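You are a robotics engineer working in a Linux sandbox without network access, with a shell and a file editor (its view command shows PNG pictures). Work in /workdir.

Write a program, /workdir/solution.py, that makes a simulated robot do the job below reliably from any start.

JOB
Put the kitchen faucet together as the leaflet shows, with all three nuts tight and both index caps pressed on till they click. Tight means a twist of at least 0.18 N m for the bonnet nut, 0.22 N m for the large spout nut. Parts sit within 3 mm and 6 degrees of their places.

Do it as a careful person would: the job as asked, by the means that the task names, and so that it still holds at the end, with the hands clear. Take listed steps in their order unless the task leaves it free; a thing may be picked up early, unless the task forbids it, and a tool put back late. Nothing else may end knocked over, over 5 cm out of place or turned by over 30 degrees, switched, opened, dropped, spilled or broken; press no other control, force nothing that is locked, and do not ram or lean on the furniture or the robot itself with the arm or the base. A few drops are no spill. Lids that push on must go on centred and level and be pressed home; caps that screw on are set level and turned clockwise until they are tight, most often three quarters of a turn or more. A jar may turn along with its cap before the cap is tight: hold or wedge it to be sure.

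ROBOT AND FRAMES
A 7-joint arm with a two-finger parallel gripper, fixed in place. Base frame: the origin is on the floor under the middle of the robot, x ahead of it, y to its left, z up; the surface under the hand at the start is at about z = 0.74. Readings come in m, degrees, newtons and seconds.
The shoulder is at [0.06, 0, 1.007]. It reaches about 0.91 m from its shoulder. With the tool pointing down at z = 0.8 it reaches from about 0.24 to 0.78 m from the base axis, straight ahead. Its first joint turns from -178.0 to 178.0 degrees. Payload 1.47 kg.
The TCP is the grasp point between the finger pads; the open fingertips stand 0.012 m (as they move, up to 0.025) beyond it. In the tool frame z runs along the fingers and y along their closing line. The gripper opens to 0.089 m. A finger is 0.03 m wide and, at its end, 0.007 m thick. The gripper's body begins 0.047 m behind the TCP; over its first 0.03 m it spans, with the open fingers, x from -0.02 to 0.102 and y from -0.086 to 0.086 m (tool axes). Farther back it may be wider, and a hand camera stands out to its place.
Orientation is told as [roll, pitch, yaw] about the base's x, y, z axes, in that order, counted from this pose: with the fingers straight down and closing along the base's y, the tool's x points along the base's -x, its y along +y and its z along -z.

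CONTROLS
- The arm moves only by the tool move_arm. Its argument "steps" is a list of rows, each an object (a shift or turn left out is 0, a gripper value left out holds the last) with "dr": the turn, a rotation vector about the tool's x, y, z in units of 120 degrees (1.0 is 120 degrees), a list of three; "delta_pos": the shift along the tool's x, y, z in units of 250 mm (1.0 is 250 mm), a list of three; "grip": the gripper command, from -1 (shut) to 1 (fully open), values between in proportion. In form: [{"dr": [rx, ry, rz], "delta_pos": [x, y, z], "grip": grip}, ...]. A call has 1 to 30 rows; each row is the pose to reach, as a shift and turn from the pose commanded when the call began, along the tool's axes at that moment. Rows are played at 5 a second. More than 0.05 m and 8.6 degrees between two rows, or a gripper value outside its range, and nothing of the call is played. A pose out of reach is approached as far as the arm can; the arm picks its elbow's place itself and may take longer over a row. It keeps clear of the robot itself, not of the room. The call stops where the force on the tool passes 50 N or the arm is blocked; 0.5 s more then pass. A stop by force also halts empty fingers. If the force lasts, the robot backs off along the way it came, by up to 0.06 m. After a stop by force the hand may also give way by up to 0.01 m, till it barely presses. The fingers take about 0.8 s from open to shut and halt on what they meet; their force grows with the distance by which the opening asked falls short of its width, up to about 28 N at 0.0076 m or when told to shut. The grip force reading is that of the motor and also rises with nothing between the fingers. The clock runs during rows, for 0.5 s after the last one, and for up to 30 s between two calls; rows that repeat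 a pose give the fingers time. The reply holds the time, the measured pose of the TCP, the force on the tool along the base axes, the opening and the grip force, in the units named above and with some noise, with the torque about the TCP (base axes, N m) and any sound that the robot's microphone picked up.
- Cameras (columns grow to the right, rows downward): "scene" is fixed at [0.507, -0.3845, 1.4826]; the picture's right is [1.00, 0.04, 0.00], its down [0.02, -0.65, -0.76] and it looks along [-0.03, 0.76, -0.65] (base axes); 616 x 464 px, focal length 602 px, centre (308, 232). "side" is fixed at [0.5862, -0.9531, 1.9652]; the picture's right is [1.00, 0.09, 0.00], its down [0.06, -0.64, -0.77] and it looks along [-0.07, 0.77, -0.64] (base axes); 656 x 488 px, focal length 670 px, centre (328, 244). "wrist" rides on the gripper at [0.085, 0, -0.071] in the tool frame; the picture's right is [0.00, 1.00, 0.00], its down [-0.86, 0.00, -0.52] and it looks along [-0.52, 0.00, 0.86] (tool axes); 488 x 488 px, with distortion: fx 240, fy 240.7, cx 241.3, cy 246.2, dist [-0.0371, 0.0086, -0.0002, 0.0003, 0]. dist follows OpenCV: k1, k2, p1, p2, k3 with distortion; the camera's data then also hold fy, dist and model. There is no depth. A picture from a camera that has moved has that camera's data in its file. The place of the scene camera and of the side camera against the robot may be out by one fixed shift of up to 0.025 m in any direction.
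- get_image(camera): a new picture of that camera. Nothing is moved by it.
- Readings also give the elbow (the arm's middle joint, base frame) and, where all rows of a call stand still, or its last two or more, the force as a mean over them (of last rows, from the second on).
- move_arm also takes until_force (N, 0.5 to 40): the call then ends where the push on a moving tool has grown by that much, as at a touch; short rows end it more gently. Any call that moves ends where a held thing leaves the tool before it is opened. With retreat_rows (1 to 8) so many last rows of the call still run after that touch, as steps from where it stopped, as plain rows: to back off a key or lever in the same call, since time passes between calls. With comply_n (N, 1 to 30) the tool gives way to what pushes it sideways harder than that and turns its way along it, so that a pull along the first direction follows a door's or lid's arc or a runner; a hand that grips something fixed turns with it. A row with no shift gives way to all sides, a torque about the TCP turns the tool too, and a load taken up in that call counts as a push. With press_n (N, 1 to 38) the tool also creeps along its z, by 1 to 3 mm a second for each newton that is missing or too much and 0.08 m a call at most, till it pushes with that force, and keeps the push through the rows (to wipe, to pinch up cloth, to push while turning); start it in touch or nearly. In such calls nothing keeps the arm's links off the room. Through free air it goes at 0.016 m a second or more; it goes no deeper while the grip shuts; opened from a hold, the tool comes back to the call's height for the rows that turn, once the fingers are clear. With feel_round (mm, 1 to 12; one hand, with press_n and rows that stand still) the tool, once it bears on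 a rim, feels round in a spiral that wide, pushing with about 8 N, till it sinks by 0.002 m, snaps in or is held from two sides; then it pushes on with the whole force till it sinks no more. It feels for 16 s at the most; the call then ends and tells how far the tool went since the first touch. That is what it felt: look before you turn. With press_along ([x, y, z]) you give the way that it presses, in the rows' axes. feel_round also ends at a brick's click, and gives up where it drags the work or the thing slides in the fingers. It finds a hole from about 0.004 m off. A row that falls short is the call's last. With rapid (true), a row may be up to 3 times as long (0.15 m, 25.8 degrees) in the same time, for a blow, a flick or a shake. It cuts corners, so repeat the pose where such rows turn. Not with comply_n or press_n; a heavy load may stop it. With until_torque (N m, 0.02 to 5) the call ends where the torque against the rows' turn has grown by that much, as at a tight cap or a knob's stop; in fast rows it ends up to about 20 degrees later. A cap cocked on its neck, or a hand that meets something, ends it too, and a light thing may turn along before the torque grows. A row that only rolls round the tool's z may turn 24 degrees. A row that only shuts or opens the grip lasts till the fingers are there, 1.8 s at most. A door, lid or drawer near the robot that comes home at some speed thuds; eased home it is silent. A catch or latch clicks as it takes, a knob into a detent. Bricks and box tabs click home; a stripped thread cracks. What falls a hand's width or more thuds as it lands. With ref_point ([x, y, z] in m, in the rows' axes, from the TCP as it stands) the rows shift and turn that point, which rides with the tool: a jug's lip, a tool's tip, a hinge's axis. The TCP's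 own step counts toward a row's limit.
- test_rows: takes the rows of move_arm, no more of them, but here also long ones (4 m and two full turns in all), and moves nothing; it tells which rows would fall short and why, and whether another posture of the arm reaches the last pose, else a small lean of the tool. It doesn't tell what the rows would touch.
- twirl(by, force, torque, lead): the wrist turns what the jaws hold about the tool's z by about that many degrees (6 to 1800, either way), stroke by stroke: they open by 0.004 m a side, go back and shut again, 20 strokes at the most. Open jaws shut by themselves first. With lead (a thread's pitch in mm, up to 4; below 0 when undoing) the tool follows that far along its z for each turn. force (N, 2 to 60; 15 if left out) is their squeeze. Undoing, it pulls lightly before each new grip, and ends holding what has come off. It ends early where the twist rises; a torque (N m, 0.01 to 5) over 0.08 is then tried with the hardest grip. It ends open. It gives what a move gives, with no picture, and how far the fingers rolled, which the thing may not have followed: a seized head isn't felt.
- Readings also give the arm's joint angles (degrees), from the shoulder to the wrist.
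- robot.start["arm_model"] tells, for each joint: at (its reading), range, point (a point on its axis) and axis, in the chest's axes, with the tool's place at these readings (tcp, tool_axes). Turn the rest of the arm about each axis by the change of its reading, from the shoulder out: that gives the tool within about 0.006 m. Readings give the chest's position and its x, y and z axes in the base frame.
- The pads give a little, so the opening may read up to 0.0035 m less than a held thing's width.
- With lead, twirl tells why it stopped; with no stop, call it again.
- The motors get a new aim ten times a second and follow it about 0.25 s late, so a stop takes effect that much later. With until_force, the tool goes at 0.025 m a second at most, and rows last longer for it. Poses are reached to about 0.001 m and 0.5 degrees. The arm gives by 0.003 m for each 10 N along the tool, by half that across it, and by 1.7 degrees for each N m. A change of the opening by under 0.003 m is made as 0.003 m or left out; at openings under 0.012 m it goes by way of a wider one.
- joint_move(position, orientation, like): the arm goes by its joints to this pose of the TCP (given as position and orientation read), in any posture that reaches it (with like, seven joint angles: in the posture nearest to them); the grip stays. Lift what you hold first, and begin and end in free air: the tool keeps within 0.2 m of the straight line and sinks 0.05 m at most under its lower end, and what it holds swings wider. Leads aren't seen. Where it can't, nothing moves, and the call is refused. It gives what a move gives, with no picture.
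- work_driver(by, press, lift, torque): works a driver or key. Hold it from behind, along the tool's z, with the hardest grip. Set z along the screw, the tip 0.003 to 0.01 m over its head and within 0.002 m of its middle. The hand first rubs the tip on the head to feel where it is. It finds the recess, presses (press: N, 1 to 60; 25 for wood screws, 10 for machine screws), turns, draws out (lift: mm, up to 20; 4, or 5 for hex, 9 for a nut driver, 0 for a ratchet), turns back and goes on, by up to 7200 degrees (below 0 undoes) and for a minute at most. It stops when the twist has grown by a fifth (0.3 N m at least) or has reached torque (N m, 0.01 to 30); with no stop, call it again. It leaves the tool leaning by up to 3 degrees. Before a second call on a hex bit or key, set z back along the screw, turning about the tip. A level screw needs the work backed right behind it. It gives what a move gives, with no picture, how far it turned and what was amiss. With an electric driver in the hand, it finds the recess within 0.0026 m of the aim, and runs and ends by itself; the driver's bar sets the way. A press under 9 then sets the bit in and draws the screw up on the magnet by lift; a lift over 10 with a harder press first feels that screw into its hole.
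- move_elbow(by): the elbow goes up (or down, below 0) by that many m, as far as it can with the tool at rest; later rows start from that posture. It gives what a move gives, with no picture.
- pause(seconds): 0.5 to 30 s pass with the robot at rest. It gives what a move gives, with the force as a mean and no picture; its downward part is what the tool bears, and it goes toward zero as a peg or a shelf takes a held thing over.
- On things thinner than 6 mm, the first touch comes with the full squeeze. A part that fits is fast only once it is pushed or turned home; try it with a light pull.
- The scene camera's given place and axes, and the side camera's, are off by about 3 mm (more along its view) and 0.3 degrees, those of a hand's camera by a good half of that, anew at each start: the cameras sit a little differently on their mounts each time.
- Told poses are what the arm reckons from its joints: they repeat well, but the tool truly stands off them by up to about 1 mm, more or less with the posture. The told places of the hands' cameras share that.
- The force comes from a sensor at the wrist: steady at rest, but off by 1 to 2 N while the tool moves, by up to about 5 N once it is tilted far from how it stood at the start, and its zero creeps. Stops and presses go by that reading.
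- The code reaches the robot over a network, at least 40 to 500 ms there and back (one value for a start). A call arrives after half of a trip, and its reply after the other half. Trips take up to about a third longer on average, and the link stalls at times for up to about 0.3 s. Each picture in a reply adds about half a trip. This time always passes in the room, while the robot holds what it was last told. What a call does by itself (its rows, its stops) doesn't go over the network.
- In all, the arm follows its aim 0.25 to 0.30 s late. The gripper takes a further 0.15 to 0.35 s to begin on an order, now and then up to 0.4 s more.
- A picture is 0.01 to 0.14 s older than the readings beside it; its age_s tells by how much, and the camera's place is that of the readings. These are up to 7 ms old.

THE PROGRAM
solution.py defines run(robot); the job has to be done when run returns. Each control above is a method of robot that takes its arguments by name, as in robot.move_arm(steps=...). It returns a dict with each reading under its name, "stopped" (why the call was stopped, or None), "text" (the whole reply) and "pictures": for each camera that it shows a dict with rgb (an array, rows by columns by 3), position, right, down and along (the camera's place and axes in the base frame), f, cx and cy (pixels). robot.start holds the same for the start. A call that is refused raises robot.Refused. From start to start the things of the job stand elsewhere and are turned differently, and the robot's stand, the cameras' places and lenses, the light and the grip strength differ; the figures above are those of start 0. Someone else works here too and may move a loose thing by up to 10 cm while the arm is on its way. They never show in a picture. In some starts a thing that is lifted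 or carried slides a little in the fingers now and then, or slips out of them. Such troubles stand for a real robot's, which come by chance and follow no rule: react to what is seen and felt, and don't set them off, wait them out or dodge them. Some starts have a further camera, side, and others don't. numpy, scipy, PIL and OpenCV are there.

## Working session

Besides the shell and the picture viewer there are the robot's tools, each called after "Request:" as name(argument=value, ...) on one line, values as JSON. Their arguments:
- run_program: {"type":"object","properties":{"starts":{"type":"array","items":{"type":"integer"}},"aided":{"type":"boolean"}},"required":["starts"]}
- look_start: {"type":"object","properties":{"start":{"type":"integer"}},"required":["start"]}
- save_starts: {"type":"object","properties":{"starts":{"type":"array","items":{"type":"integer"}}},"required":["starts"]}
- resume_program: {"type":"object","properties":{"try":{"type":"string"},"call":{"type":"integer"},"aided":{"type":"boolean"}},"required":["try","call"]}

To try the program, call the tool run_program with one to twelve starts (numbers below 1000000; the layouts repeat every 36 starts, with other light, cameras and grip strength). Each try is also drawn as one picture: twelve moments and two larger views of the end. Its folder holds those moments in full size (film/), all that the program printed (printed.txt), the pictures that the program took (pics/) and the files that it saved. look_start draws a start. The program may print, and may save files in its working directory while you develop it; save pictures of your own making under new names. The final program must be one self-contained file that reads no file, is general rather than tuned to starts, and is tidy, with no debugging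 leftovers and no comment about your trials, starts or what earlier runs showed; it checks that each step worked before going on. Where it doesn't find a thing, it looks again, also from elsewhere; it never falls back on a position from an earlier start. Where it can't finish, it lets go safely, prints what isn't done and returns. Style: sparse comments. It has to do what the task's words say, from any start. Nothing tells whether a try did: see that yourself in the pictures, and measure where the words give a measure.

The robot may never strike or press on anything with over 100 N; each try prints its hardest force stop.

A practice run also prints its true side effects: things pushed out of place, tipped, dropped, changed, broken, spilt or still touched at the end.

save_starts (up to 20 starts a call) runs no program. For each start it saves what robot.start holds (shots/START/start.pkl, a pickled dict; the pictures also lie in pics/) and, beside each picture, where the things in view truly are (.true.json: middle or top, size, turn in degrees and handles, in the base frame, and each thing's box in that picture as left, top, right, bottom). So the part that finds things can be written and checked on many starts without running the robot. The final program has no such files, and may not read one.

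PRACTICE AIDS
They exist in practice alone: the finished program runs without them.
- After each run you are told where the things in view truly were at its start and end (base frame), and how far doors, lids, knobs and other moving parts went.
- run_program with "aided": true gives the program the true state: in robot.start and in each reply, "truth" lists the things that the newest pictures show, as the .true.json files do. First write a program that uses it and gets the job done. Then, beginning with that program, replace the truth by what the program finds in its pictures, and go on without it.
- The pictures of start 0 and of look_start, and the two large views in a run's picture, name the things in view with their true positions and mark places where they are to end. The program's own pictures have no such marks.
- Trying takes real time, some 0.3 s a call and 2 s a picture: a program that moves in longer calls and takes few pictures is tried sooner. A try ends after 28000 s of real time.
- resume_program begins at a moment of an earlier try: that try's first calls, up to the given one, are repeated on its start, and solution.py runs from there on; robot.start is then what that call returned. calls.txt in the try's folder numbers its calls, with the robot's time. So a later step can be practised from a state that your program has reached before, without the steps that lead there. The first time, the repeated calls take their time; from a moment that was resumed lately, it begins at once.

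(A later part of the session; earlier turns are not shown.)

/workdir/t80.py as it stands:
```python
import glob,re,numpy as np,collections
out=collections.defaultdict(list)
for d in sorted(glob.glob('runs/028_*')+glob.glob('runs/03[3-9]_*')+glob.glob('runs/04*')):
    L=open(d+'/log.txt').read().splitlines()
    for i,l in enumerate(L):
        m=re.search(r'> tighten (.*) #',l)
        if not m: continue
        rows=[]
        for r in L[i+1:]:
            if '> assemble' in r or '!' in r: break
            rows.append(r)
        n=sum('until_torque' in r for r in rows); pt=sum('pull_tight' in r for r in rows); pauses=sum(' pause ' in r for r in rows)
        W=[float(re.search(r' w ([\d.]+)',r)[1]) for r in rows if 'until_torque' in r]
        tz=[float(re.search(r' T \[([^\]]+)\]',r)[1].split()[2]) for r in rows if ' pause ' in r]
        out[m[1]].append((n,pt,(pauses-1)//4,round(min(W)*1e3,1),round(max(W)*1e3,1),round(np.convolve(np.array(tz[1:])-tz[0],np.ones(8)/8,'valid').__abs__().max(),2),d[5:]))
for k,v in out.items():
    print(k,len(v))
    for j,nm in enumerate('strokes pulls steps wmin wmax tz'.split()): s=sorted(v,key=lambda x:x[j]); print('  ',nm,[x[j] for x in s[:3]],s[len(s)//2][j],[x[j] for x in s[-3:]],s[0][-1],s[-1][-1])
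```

Request:
run_program(starts=[275,276,277,278,279,280,281,282,283,284,285,286])

```text
start 275: the program ran to its end; ended at 1303 s after 745 calls; force stops 0; side effects: none; picture: runs/041_start275/film.png
truly, at the start (base frame, m): hot cartridge middle [0.423, 0.445, 0.777], turned -78.0 degrees; faucet knob middle [0.271, 0.533, 0.752], turned 63.0 degrees; cold cartridge middle [0.517, 0.656, 0.777], turned -113.0 degrees; faucet knob middle [0.568, 0.273, 0.752], turned -141.0 degrees; spout bushing middle [0.547, 0.351, 0.756], turned -58.0 degrees; gooseneck spout middle [0.78, 0.172, 0.852], turned -45.0 degrees; bonnet nut middle [0.402, 0.507, 0.752], turned 42.0 degrees; hot index cap middle [0.67, 0.131, 0.747], turned 2.0 degrees; bonnet nut middle [0.688, 0.21, 0.752], turned -121.0 degrees; cold index cap middle [0.508, 0.29, 0.747], turned -113.0 degrees; large spout nut middle [0.375, 0.391, 0.751], turned 41.0 degrees
truly, at the end (base frame, m): hot cartridge middle [0.54, 0.471, 0.831], turned -91.0 degrees; faucet knob middle [0.683, 0.327, 0.845], turned 27.0 degrees; cold cartridge middle [0.684, 0.328, 0.831], turned -132.0 degrees; faucet knob middle [0.54, 0.471, 0.845], turned -101.0 degrees; spout bushing middle [0.611, 0.399, 0.812], turned -57.0 degrees; gooseneck spout middle [0.57, 0.357, 0.904], turned -45.0 degrees; bonnet nut middle [0.54, 0.471, 0.821], turned 3.0 degrees; hot index cap middle [0.54, 0.471, 0.865], turned 74.0 degrees; bonnet nut middle [0.684, 0.328, 0.821], turned 164.0 degrees; cold index cap middle [0.684, 0.328, 0.865], turned -119.0 degrees; large spout nut middle [0.612, 0.399, 0.82], turned -25.0 degrees
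truly, parts that move: vise jaw slides from 0 (shut) to 33 (open) mm: 0 at the start, 0 to 0 on the way, 0 at the end
Trouble: the bonnet nut is not where it was.

start 276: the program ran to its end; ended at 1217 s after 726 calls; force stops 0; side effects: none; picture: runs/041_start276/film.png
truly, at the start (base frame, m): hot cartridge middle [0.338, 0.519, 0.777], turned -89.0 degrees; faucet knob middle [0.254, 0.304, 0.752], turned 19.0 degrees; cold cartridge middle [0.44, 0.582, 0.777], turned 158.0 degrees; faucet knob middle [0.507, 0.078, 0.752], turned 43.0 degrees; spout bushing middle [0.394, 0.172, 0.756], turned -147.0 degrees; gooseneck spout middle [0.674, 0.066, 0.852], turned -45.0 degrees; bonnet nut middle [0.463, 0.155, 0.752], turned 38.0 degrees; hot index cap middle [0.418, 0.218, 0.747], turned 117.0 degrees; bonnet nut middle [0.576, 0.109, 0.752], turned 88.0 degrees; cold index cap middle [0.579, -0.02, 0.747], turned 130.0 degrees; large spout nut middle [0.204, 0.428, 0.751], turned -135.0 degrees; faucet leaflet middle [0.646, 0.381, 0.873], turned -44.0 degrees
truly, at the end (base frame, m): hot cartridge middle [0.434, 0.366, 0.831], turned -110.0 degrees; faucet knob middle [0.434, 0.365, 0.845], turned 7.0 degrees; cold cartridge middle [0.578, 0.222, 0.831], turned 105.0 degrees; faucet knob middle [0.578, 0.221, 0.845], turned 52.0 degrees; spout bushing middle [0.506, 0.293, 0.812], turned -133.0 degrees; gooseneck spout middle [0.464, 0.251, 0.904], turned -46.0 degrees; bonnet nut middle [0.434, 0.365, 0.821], turned 17.0 degrees; hot index cap middle [0.434, 0.366, 0.865], turned 147.0 degrees; bonnet nut middle [0.577, 0.221, 0.821], turned 27.0 degrees; cold index cap middle [0.578, 0.222, 0.865], turned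 149.0 degrees; large spout nut middle [0.506, 0.293, 0.82], turned -118.0 degrees; faucet leaflet middle [0.646, 0.381, 0.873], turned -44.0 degrees
truly, parts that move: vise jaw slides from 0 (shut) to 33 (open) mm: 0 at the start, 0 to 0 on the way, 0 at the end; vise crank turns from 0 (shut) to 1980 (open) degrees: 0 at the start, 0 to 0 on the way, 0 at the end
Trouble: the bonnet nut is not under the fingers.

start 277: the program ran to its end; ended at 1404 s after 819 calls; force stops 0; side effects: none; picture: runs/041_start277/film.png
truly, at the start (base frame, m): hot cartridge middle [0.341, 0.359, 0.777], turned 116.0 degrees; faucet knob middle [0.313, 0.264, 0.752], turned -76.0 degrees; cold cartridge middle [0.323, 0.498, 0.777], turned 31.0 degrees; faucet knob middle [0.601, -0.041, 0.752], turned -30.0 degrees; spout bushing middle [0.53, 0.139, 0.756], turned 44.0 degrees; gooseneck spout middle [0.71, 0.031, 0.852], turned -45.0 degrees; bonnet nut middle [0.398, 0.245, 0.752], turned -49.0 degrees; hot index cap middle [0.499, 0.09, 0.747], turned -17.0 degrees; bonnet nut middle [0.657, 0.07, 0.752], turned -12.0 degrees; cold index cap middle [0.574, 0.101, 0.747], turned 58.0 degrees; large spout nut middle [0.467, 0.17, 0.751], turned 62.0 degrees
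truly, at the end (base frame, m): hot cartridge middle [0.469, 0.33, 0.831], turned 97.0 degrees; faucet knob middle [0.469, 0.33, 0.845], turned -83.0 degrees; cold cartridge middle [0.613, 0.186, 0.831], turned -16.0 degrees; faucet knob middle [0.613, 0.186, 0.845], turned -7.0 degrees; spout bushing middle [0.541, 0.257, 0.812], turned 36.0 degrees; gooseneck spout middle [0.499, 0.216, 0.904], turned -46.0 degrees; bonnet nut middle [0.469, 0.33, 0.821], turned -5.0 degrees; hot index cap middle [0.469, 0.33, 0.865], turned 6.0 degrees; bonnet nut middle [0.613, 0.186, 0.821], turned 50.0 degrees; cold index cap middle [0.613, 0.186, 0.865], turned 61.0 degrees; large spout nut middle [0.541, 0.258, 0.82], turned 43.0 degrees
truly, parts that move: vise jaw slides from 0 (shut) to 33 (open) mm: 0 at the start, 0 to 0 on the way, 0 at the end
Trouble: the bushing is not under the fingers.
Trouble: the bonnet nut slipped out of the fingers.
Trouble: the large nut slipped out of the fingers.

start 278: the program ran to its end; ended at 1402 s after 799 calls; force stops 0; side effects: none; picture: runs/041_start278/film.png
truly, at the start (base frame, m): hot cartridge middle [0.514, 0.21, 0.777], turned 64.0 degrees; faucet knob middle [0.487, 0.291, 0.752], turned -137.0 degrees; cold cartridge middle [0.346, 0.349, 0.777], turned 6.0 degrees; faucet knob middle [0.664, 0.102, 0.752], turned -126.0 degrees; spout bushing middle [0.756, 0.065, 0.756], turned -116.0 degrees; gooseneck spout middle [0.851, 0.031, 0.852], turned -45.0 degrees; bonnet nut middle [0.528, 0.515, 0.752], turned 180.0 degrees; hot index cap middle [0.426, 0.228, 0.747], turned 2.0 degrees; bonnet nut middle [0.58, 0.192, 0.752], turned -81.0 degrees; cold index cap middle [0.609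, 0.074, 0.747], turned 80.0 degrees; large spout nut middle [0.531, 0.382, 0.751], turned -130.0 degrees
truly, at the end (base frame, m): hot cartridge middle [0.611, 0.33, 0.831], turned 66.0 degrees; faucet knob middle [0.61, 0.33, 0.845], turned -140.0 degrees; cold cartridge middle [0.755, 0.186, 0.831], turned -98.0 degrees; faucet knob middle [0.754, 0.186, 0.845], turned -115.0 degrees; spout bushing middle [0.682, 0.257, 0.812], turned -110.0 degrees; gooseneck spout middle [0.64, 0.216, 0.904], turned -45.0 degrees; bonnet nut middle [0.754, 0.186, 0.821], turned 155.0 degrees; hot index cap middle [0.611, 0.33, 0.865], turned -2.0 degrees; bonnet nut middle [0.611, 0.33, 0.821], turned -73.0 degrees; cold index cap middle [0.755, 0.186, 0.865], turned 91.0 degrees; large spout nut middle [0.682, 0.258, 0.82], turned 111.0 degrees
truly, parts that move: vise jaw slides from 0 (shut) to 33 (open) mm: 0 at the start, 0 to 0 on the way, 0 at the end
Trouble: the cold cartridge slipped out of the fingers.

start 279: the program ran to its end; ended at 1382 s after 806 calls; force stops 0; side effects: none; picture: runs/041_start279/film.png
truly, at the start (base frame, m): hot cartridge middle [0.457, 0.404, 0.777], turned -78.0 degrees; faucet knob middle [0.291, 0.675, 0.752], turned -83.0 degrees; cold cartridge middle [0.412, 0.484, 0.777], turned -47.0 degrees; faucet knob middle [0.731, 0.295, 0.752], turned -110.0 degrees; spout bushing middle [0.553, 0.362, 0.756], turned -51.0 degrees; gooseneck spout middle [0.745, 0.207, 0.852], turned -45.0 degrees; bonnet nut middle [0.314, 0.48, 0.752], turned -61.0 degrees; hot index cap middle [0.407, 0.428, 0.747], turned -167.0 degrees; bonnet nut middle [0.494, 0.321, 0.752], turned 173.0 degrees; cold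 index cap middle [0.585, 0.19, 0.747], turned 39.0 degrees; large spout nut middle [0.55, 0.276, 0.751], turned -138.0 degrees
truly, at the end (base frame, m): hot cartridge middle [0.505, 0.507, 0.831], turned -77.0 degrees; faucet knob middle [0.504, 0.506, 0.845], turned -109.0 degrees; cold cartridge middle [0.648, 0.363, 0.831], turned -71.0 degrees; faucet knob middle [0.648, 0.363, 0.845], turned -66.0 degrees; spout bushing middle [0.576, 0.434, 0.812], turned -57.0 degrees; gooseneck spout middle [0.534, 0.393, 0.904], turned -45.0 degrees; bonnet nut middle [0.648, 0.363, 0.821], turned -131.0 degrees; hot index cap middle [0.505, 0.507, 0.865], turned 178.0 degrees; bonnet nut middle [0.505, 0.507, 0.821], turned -115.0 degrees; cold index cap middle [0.648, 0.363, 0.865], turned 56.0 degrees; large spout nut middle [0.576, 0.435, 0.82], turned -171.0 degrees
truly, parts that move: vise jaw slides from 0 (shut) to 33 (open) mm: 0 at the start, 0 to 0 on the way, 0 at the end
Trouble: the hot cartridge slipped out of the fingers.
Trouble: the bonnet nut slipped out of the fingers.
Trouble: the large nut slipped out of the fingers.

start 280: the program ran to its end; ended at 1302 s after 722 calls; force stops 0; side effects: none; picture: runs/041_start280/film.png
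truly, at the start (base frame, m): hot cartridge middle [0.534, 0.159, 0.777], turned -147.0 degrees; faucet knob middle [0.559, 0.091, 0.752], turned 142.0 degrees; cold cartridge middle [0.5, 0.22, 0.777], turned 92.0 degrees; faucet knob middle [0.671, 0.046, 0.752], turned 160.0 degrees; spout bushing middle [0.441, 0.403, 0.756], turned -174.0 degrees; gooseneck spout middle [0.816, 0.066, 0.852], turned -45.0 degrees; bonnet nut middle [0.388, 0.3, 0.752], turned 68.0 degrees; hot index cap middle [0.288, 0.397, 0.747], turned -43.0 degrees; bonnet nut middle [0.76, 0.091, 0.752], turned 61.0 degrees; cold index cap middle [0.478, 0.324, 0.747], turned 131.0 degrees; large spout nut middle [0.621, 0.137, 0.751], turned 105.0 degrees
truly, at the end (base frame, m): hot cartridge middle [0.576, 0.365, 0.831], turned -130.0 degrees; faucet knob middle [0.575, 0.365, 0.845], turned 163.0 degrees; cold cartridge middle [0.719, 0.222, 0.831], turned 83.0 degrees; faucet knob middle [0.719, 0.221, 0.845], turned 164.0 degrees; spout bushing middle [0.647, 0.293, 0.812], turned 75.0 degrees; gooseneck spout middle [0.605, 0.252, 0.904], turned -45.0 degrees; bonnet nut middle [0.575, 0.365, 0.821], turned 51.0 degrees; hot index cap middle [0.576, 0.365, 0.865], turned -63.0 degrees; bonnet nut middle [0.719, 0.221, 0.821], turned 75.0 degrees; cold index cap middle [0.719, 0.222, 0.865], turned 95.0 degrees; large spout nut middle [0.647, 0.293, 0.82], turned 115.0 degrees
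truly, parts that move: vise jaw slides from 0 (shut) to 33 (open) mm: 0 at the start, 0 to 0 on the way, 0 at the end

start 281: the program ran to its end; ended at 1143 s after 699 calls; force stops 0; side effects: none; picture: runs/041_start281/film.png
truly, at the start (base frame, m): hot cartridge middle [0.5, 0.527, 0.777], turned 140.0 degrees; faucet knob middle [0.487, 0.161, 0.752], turned 66.0 degrees; cold cartridge middle [0.369, 0.35, 0.777], turned -4.0 degrees; faucet knob middle [0.659, 0.028, 0.752], turned 118.0 degrees; spout bushing middle [0.321, 0.297, 0.756], turned -85.0 degrees; gooseneck spout middle [0.78, 0.031, 0.852], turned -45.0 degrees; bonnet nut middle [0.523, 0.086, 0.752], turned 122.0 degrees; hot index cap middle [0.412, 0.323, 0.747], turned -21.0 degrees; bonnet nut middle [0.784, 0.128, 0.752], turned -104.0 degrees; cold index cap middle [0.424, 0.121, 0.747], turned 71.0 degrees; large spout nut middle [0.435, 0.245, 0.751], turned 44.0 degrees
truly, at the end (base frame, m): hot cartridge middle [0.54, 0.33, 0.831], turned 117.0 degrees; faucet knob middle [0.54, 0.33, 0.845], turned 77.0 degrees; cold cartridge middle [0.684, 0.186, 0.831], turned -36.0 degrees; faucet knob middle [0.683, 0.186, 0.845], turned 120.0 degrees; spout bushing middle [0.611, 0.258, 0.812], turned -105.0 degrees; gooseneck spout middle [0.57, 0.216, 0.904], turned -45.0 degrees; bonnet nut middle [0.54, 0.33, 0.821], turned 113.0 degrees; hot index cap middle [0.54, 0.33, 0.865], turned -31.0 degrees; bonnet nut middle [0.684, 0.186, 0.821], turned -84.0 degrees; cold index cap middle [0.684, 0.186, 0.865], turned 73.0 degrees; large spout nut middle [0.612, 0.258, 0.82], turned 54.0 degrees
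truly, parts that move: vise jaw slides from 0 (shut) to 33 (open) mm: 0 at the start, 0 to 0 on the way, 0 at the end; vise crank turns from 0 (shut) to 1980 (open) degrees: 0 at the start, 0 to 0 on the way, 0 at the end

start 282: the program ran to its end; ended at 1177 s after 708 calls; force stops 0; side effects: none; picture: runs/041_start282/film.png
truly, at the start (base frame, m): hot cartridge middle [0.238, 0.409, 0.777], turned -3.0 degrees; faucet knob middle [0.383, 0.319, 0.752], turned 97.0 degrees; cold cartridge middle [0.482, 0.263, 0.777], turned -160.0 degrees; faucet knob middle [0.573, 0.171, 0.752], turned -132.0 degrees; spout bushing middle [0.591, 0.089, 0.756], turned -92.0 degrees; gooseneck spout middle [0.71, 0.101, 0.852], turned -45.0 degrees; bonnet nut middle [0.448, 0.17, 0.752], turned 160.0 degrees; hot index cap middle [0.523, 0.234, 0.747], turned 111.0 degrees; bonnet nut middle [0.309, 0.261, 0.752], turned 74.0 degrees; cold index cap middle [0.469, 0.317, 0.747], turned -176.0 degrees; large spout nut middle [0.505, 0.115, 0.751], turned -76.0 degrees
truly, at the end (base frame, m): hot cartridge middle [0.469, 0.401, 0.831], turned -19.0 degrees; faucet knob middle [0.469, 0.4, 0.845], turned 127.0 degrees; cold cartridge middle [0.613, 0.257, 0.831], turned -172.0 degrees; faucet knob middle [0.613, 0.257, 0.845], turned -132.0 degrees; spout bushing middle [0.541, 0.329, 0.812], turned -81.0 degrees; gooseneck spout middle [0.5, 0.286, 0.904], turned -44.0 degrees; bonnet nut middle [0.613, 0.257, 0.821], turned 160.0 degrees; hot index cap middle [0.469, 0.401, 0.865], turned 111.0 degrees; bonnet nut middle [0.469, 0.401, 0.821], turned 62.0 degrees; cold index cap middle [0.613, 0.257, 0.865], turned 167.0 degrees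; large spout nut middle [0.541, 0.329, 0.82], turned -56.0 degrees
truly, parts that move: vise jaw slides from 0 (shut) to 33 (open) mm: 0 at the start, 0 to 0 on the way, 0 at the end; vise crank turns from 0 (shut) to 1980 (open) degrees: 0 at the start, 0 to 0 on the way, 0 at the end

start 283: the program ran to its end; ended at 1273 s after 719 calls; force stops 0; side effects: none; picture: runs/041_start283/film.png
truly, at the start (base frame, m): hot cartridge middle [0.462, 0.285, 0.777], turned 11.0 degrees; faucet knob middle [0.314, 0.537, 0.752], turned 95.0 degrees; cold cartridge middle [0.376, 0.472, 0.777], turned 72.0 degrees; faucet knob middle [0.728, 0.053, 0.752], turned 76.0 degrees; spout bushing middle [0.465, 0.44, 0.756], turned -93.0 degrees; gooseneck spout middle [0.816, 0.137, 0.852], turned -45.0 degrees; bonnet nut middle [0.409, 0.389, 0.752], turned -157.0 degrees; hot index cap middle [0.491, 0.505, 0.747], turned -22.0 degrees; bonnet nut middle [0.653, 0.176, 0.752], turned 121.0 degrees; cold index cap middle [0.768, 0.149, 0.747], turned -129.0 degrees; large spout nut middle [0.521, 0.341, 0.751], turned -156.0 degrees
truly, at the end (base frame, m): hot cartridge middle [0.575, 0.436, 0.831], turned 12.0 degrees; faucet knob middle [0.575, 0.436, 0.845], turned 111.0 degrees; cold cartridge middle [0.719, 0.292, 0.831], turned 38.0 degrees; faucet knob middle [0.719, 0.292, 0.845], turned 94.0 degrees; spout bushing middle [0.647, 0.364, 0.812], turned -109.0 degrees; gooseneck spout middle [0.605, 0.323, 0.904], turned -46.0 degrees; bonnet nut middle [0.575, 0.436, 0.821], turned 177.0 degrees; hot index cap middle [0.575, 0.436, 0.865], turned -97.0 degrees; bonnet nut middle [0.719, 0.292, 0.821], turned 100.0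 degrees; cold index cap middle [0.719, 0.292, 0.865], turned -109.0 degrees; large spout nut middle [0.647, 0.364, 0.82], turned -119.0 degrees
truly, parts that move: vise jaw slides from 0 (shut) to 33 (open) mm: 0 at the start, 0 to 0 on the way, 0 at the end

start 284: the program ran to its end; ended at 1309 s after 755 calls; force stops 0; side effects: none; picture: runs/041_start284/film.png
truly, at the start (base frame, m): hot cartridge middle [0.536, 0.437, 0.777], turned 65.0 degrees; faucet knob middle [0.517, 0.301, 0.752], turned 23.0 degrees; cold cartridge middle [0.448, 0.583, 0.777], turned 129.0 degrees; faucet knob middle [0.542, -0.104, 0.752], turned -112.0 degrees; spout bushing middle [0.476, 0.11, 0.756], turned 84.0 degrees; gooseneck spout middle [0.574, -0.03, 0.852], turned -90.0 degrees; bonnet nut middle [0.431, 0.356, 0.752], turned -76.0 degrees; hot index cap middle [0.466, 0.535, 0.747], turned -92.0 degrees; bonnet nut middle [0.715, -0.018, 0.752], turned 113.0 degrees; cold index cap middle [0.529, 0.125, 0.747], turned 151.0 degrees; large spout nut middle [0.485, 0.199, 0.751], turned 153.0 degrees
truly, at the end (base frame, m): hot cartridge middle [0.615, 0.352, 0.831], turned 59.0 degrees; faucet knob middle [0.614, 0.352, 0.845], turned 56.0 degrees; cold cartridge middle [0.615, 0.148, 0.831], turned 82.0 degrees; faucet knob middle [0.615, 0.148, 0.845], turned -47.0 degrees; spout bushing middle [0.614, 0.25, 0.812], turned 98.0 degrees; gooseneck spout middle [0.556, 0.25, 0.904], turned -90.0 degrees; bonnet nut middle [0.615, 0.352, 0.821], turned -69.0 degrees; hot index cap middle [0.615, 0.352, 0.865], turned -111.0 degrees; bonnet nut middle [0.615, 0.148, 0.821], turned 91.0 degrees; cold index cap middle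 [0.615, 0.148, 0.865], turned -174.0 degrees; large spout nut middle [0.615, 0.25, 0.82], turned 173.0 degrees
truly, parts that move: vise jaw slides from 0 (shut) to 33 (open) mm: 0 at the start, 0 to 0 on the way, 0 at the end; vise crank turns from 0 (shut) to 1980 (open) degrees: 0 at the start, 0 to 0 on the way, 0 at the end
Trouble: the knob slipped out of the fingers.

start 285: the program ran to its end; ended at 1208 s after 706 calls; force stops 0; side effects: none; picture: runs/041_start285/film.png
truly, at the start (base frame, m): hot cartridge middle [0.435, 0.483, 0.777], turned 54.0 degrees; faucet knob middle [0.413, 0.397, 0.752], turned -55.0 degrees; cold cartridge middle [0.307, 0.463, 0.777], turned 45.0 degrees; faucet knob middle [0.603, 0.088, 0.752], turned 104.0 degrees; spout bushing middle [0.497, 0.497, 0.756], turned -86.0 degrees; gooseneck spout middle [0.78, 0.101, 0.852], turned -45.0 degrees; bonnet nut middle [0.468, 0.295, 0.752], turned -99.0 degrees; hot index cap middle [0.44, 0.654, 0.747], turned -19.0 degrees; bonnet nut middle [0.658, 0.15, 0.752], turned -30.0 degrees; cold index cap middle [0.71, 0.094, 0.747], turned 165.0 degrees; large spout nut middle [0.554, 0.169, 0.751], turned 27.0 degrees
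truly, at the end (base frame, m): hot cartridge middle [0.54, 0.401, 0.831], turned 44.0 degrees; faucet knob middle [0.539, 0.4, 0.845], turned -61.0 degrees; cold cartridge middle [0.684, 0.257, 0.831], turned 1.0 degrees; faucet knob middle [0.684, 0.257, 0.845], turned 122.0 degrees; spout bushing middle [0.612, 0.329, 0.812], turned -117.0 degrees; gooseneck spout middle [0.57, 0.287, 0.904], turned -45.0 degrees; bonnet nut middle [0.54, 0.401, 0.821], turned -123.0 degrees; hot index cap middle [0.54, 0.401, 0.865], turned -34.0 degrees; bonnet nut middle [0.684, 0.257, 0.821], turned -34.0 degrees; cold index cap middle [0.684, 0.257, 0.865], turned 152.0 degrees; large spout nut middle [0.612, 0.329, 0.82], turned 59.0 degrees
truly, parts that move: vise jaw slides from 0 (shut) to 33 (open) mm: 0 at the start, 0 to 0 on the way, 0 at the end

start 286: the program ran to its end; ended at 1260 s after 705 calls; force stops 0; side effects: none; picture: runs/041_start286/film.png
truly, at the start (base frame, m): hot cartridge middle [0.346, 0.25, 0.777], turned 73.0 degrees; faucet knob middle [0.345, 0.517, 0.752], turned -76.0 degrees; cold cartridge middle [0.349, 0.361, 0.777], turned -150.0 degrees; faucet knob middle [0.545, 0.085, 0.752], turned -133.0 degrees; spout bushing middle [0.471, 0.223, 0.756], turned -64.0 degrees; gooseneck spout middle [0.78, 0.031, 0.852], turned -45.0 degrees; bonnet nut middle [0.47, 0.543, 0.752], turned -9.0 degrees; hot index cap middle [0.375, 0.31, 0.747], turned -96.0 degrees; bonnet nut middle [0.497, 0.156, 0.752], turned 24.0 degrees; large spout nut middle [0.76, 0.125, 0.751], turned 142.0 degrees
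truly, at the end (base frame, m): hot cartridge middle [0.54, 0.33, 0.831], turned 62.0 degrees; faucet knob middle [0.683, 0.186, 0.845], turned -125.0 degrees; cold cartridge middle [0.684, 0.186, 0.831], turned 169.0 degrees; faucet knob middle [0.539, 0.33, 0.845], turned -104.0 degrees; spout bushing middle [0.611, 0.258, 0.812], turned -64.0 degrees; gooseneck spout middle [0.569, 0.217, 0.904], turned -46.0 degrees; bonnet nut middle [0.684, 0.186, 0.821], turned -87.0 degrees; hot index cap middle [0.54, 0.33, 0.865], turned -107.0 degrees; bonnet nut middle [0.54, 0.33, 0.821], turned 52.0 degrees; cold index cap middle [0.684, 0.186, 0.865], turned 19.0 degrees; large spout nut middle [0.612, 0.258, 0.82], turned 174.0 degrees
truly, parts that move: vise jaw slides from 0 (shut) to 33 (open) mm: 0 at the start, 0 to 0 on the way, 0 at the end; vise crank turns from 0 (shut) to 1980 (open) degrees: 0 at the start, 0 to 0 on the way, 0 at the end
```

```bash
cd /workdir; cmp solution.py core.py && echo same; ls runs/041_start277 runs/041_start277/film; sed -n '200,215p' runs/041_start277/calls.txt | cut -c1-300; grep -ci "click\|snap" runs/041_start2*/calls.txt
```

```text
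same
runs/041_start277:
calls.txt
film
film.png
pics
printed.txt
solution.py

runs/041_start277/film:
00_0s.png
01_44s.png
02_103s.png
03_150s.png
04_238s.png
05_338s.png
06_519s.png
07_710s.png
08_874s.png
09_1023s.png
10_1259s.png
11_1404s.png
200 366.5 s move_arm
201 366.7 s get_image
202 368.2 s move_arm
203 371.5 s move_arm
204 373.8 s move_arm
205 376.1 s move_arm
206 377.4 s move_arm
207 378.9 s move_arm
208 380.2 s move_arm
209 382.6 s move_arm
210 385.8 s move_arm
211 386.9 s move_arm
212 388.1 s pause
213 390.1 s move_arm
214 392.4 s move_arm
215 393.9 s move_arm
runs/041_start275/calls.txt:0
runs/041_start276/calls.txt:0
runs/041_start277/calls.txt:0
runs/041_start278/calls.txt:0
runs/041_start279/calls.txt:0
runs/041_start280/calls.txt:0
runs/041_start281/calls.txt:0
runs/041_start282/calls.txt:0
runs/041_start283/calls.txt:0
runs/041_start284/calls.txt:0
runs/041_start285/calls.txt:0
runs/041_start286/calls.txt:0
```

View /workdir/runs/041_start277/film.png

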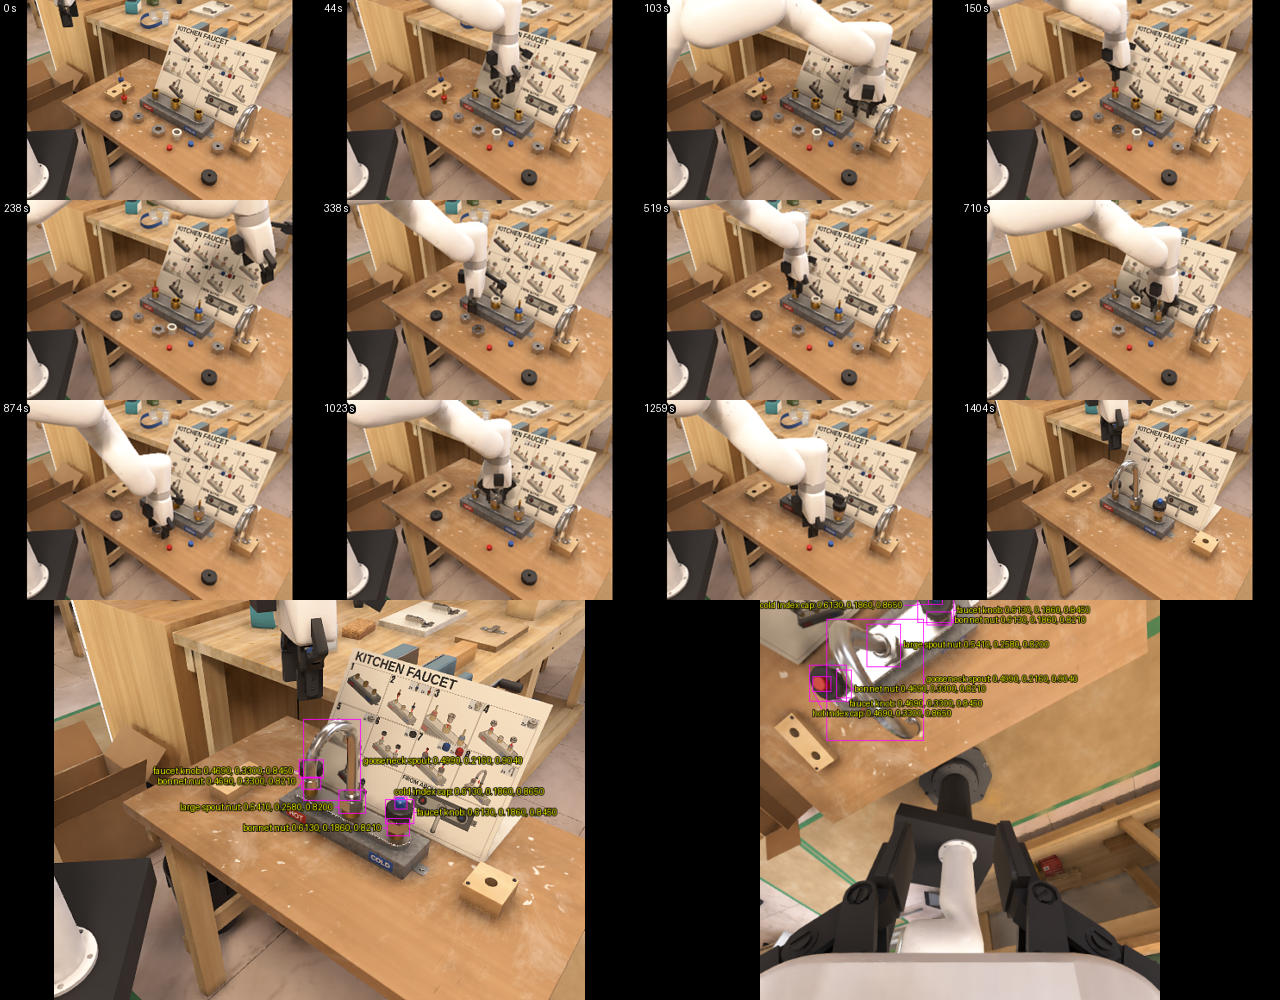

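```bash
cd /workdir; sed -e "s#glob.glob('runs/028_\*')+glob.glob('runs/03\[3-9\]_\*')+glob.glob('runs/04\*')#glob.glob('runs/040_*')#" t80.py > t85.py; python3 t85.py; for d in runs/040_*; do echo -n "$(basename $d) "; awk '/> assemble/{cap=($0~/cap/)} cap&&/heard/&&/click|snap/{n++} END{print n" clicks in cap steps"}' $d/log.txt; done; grep -l "Not done" runs/041*/printed.txt | wc -l
```

```text
bonnet nut 24
   strokes [18, 18, 18] 18 [19, 19, 19] 040_start263 040_start266
   pulls [1, 1, 1] 1 [1, 1, 1] 040_start263 040_start274
   steps [6, 6, 7] 8 [8, 8, 9] 040_start264 040_start263
   wmin [36.7, 36.7, 36.7] 36.8 [36.8, 36.9, 36.9] 040_start263 040_start271
   wmax [36.7, 36.7, 36.7] 36.8 [37.1, 37.2, 37.2] 040_start263 040_start271
   tz [np.float64(0.4), np.float64(0.4), np.float64(0.4)] 0.45 [np.float64(0.49), np.float64(0.51), np.float64(0.56)] 040_start263 040_start267
large nut 12
   strokes [18, 18, 18] 18 [18, 18, 19] 040_start264 040_start263
   pulls [1, 1, 1] 1 [1, 1, 1] 040_start263 040_start274
   steps [4, 4, 4] 4 [4, 5, 5] 040_start263 040_start274
   wmin [44.6, 44.6, 44.7] 44.8 [44.8, 44.9, 44.9] 040_start266 040_start270
   wmax [44.6, 44.8, 45.1] 45.2 [45.2, 45.3, 45.4] 040_start272 040_start266
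   tz [np.float64(0.41), np.float64(0.44), np.float64(0.45)] 0.49 [np.float64(0.55), np.float64(0.62), np.float64(0.67)] 040_start270 040_start267
040_start263 2 clicks in cap steps
040_start264 2 clicks in cap steps
040_start265 2 clicks in cap steps
040_start266 2 clicks in cap steps
040_start267 2 clicks in cap steps
040_start268 2 clicks in cap steps
040_start269 2 clicks in cap steps
040_start270 2 clicks in cap steps
040_start271 2 clicks in cap steps
040_start272 2 clicks in cap steps
040_start273 2 clicks in cap steps
040_start274 2 clicks in cap steps
0
```

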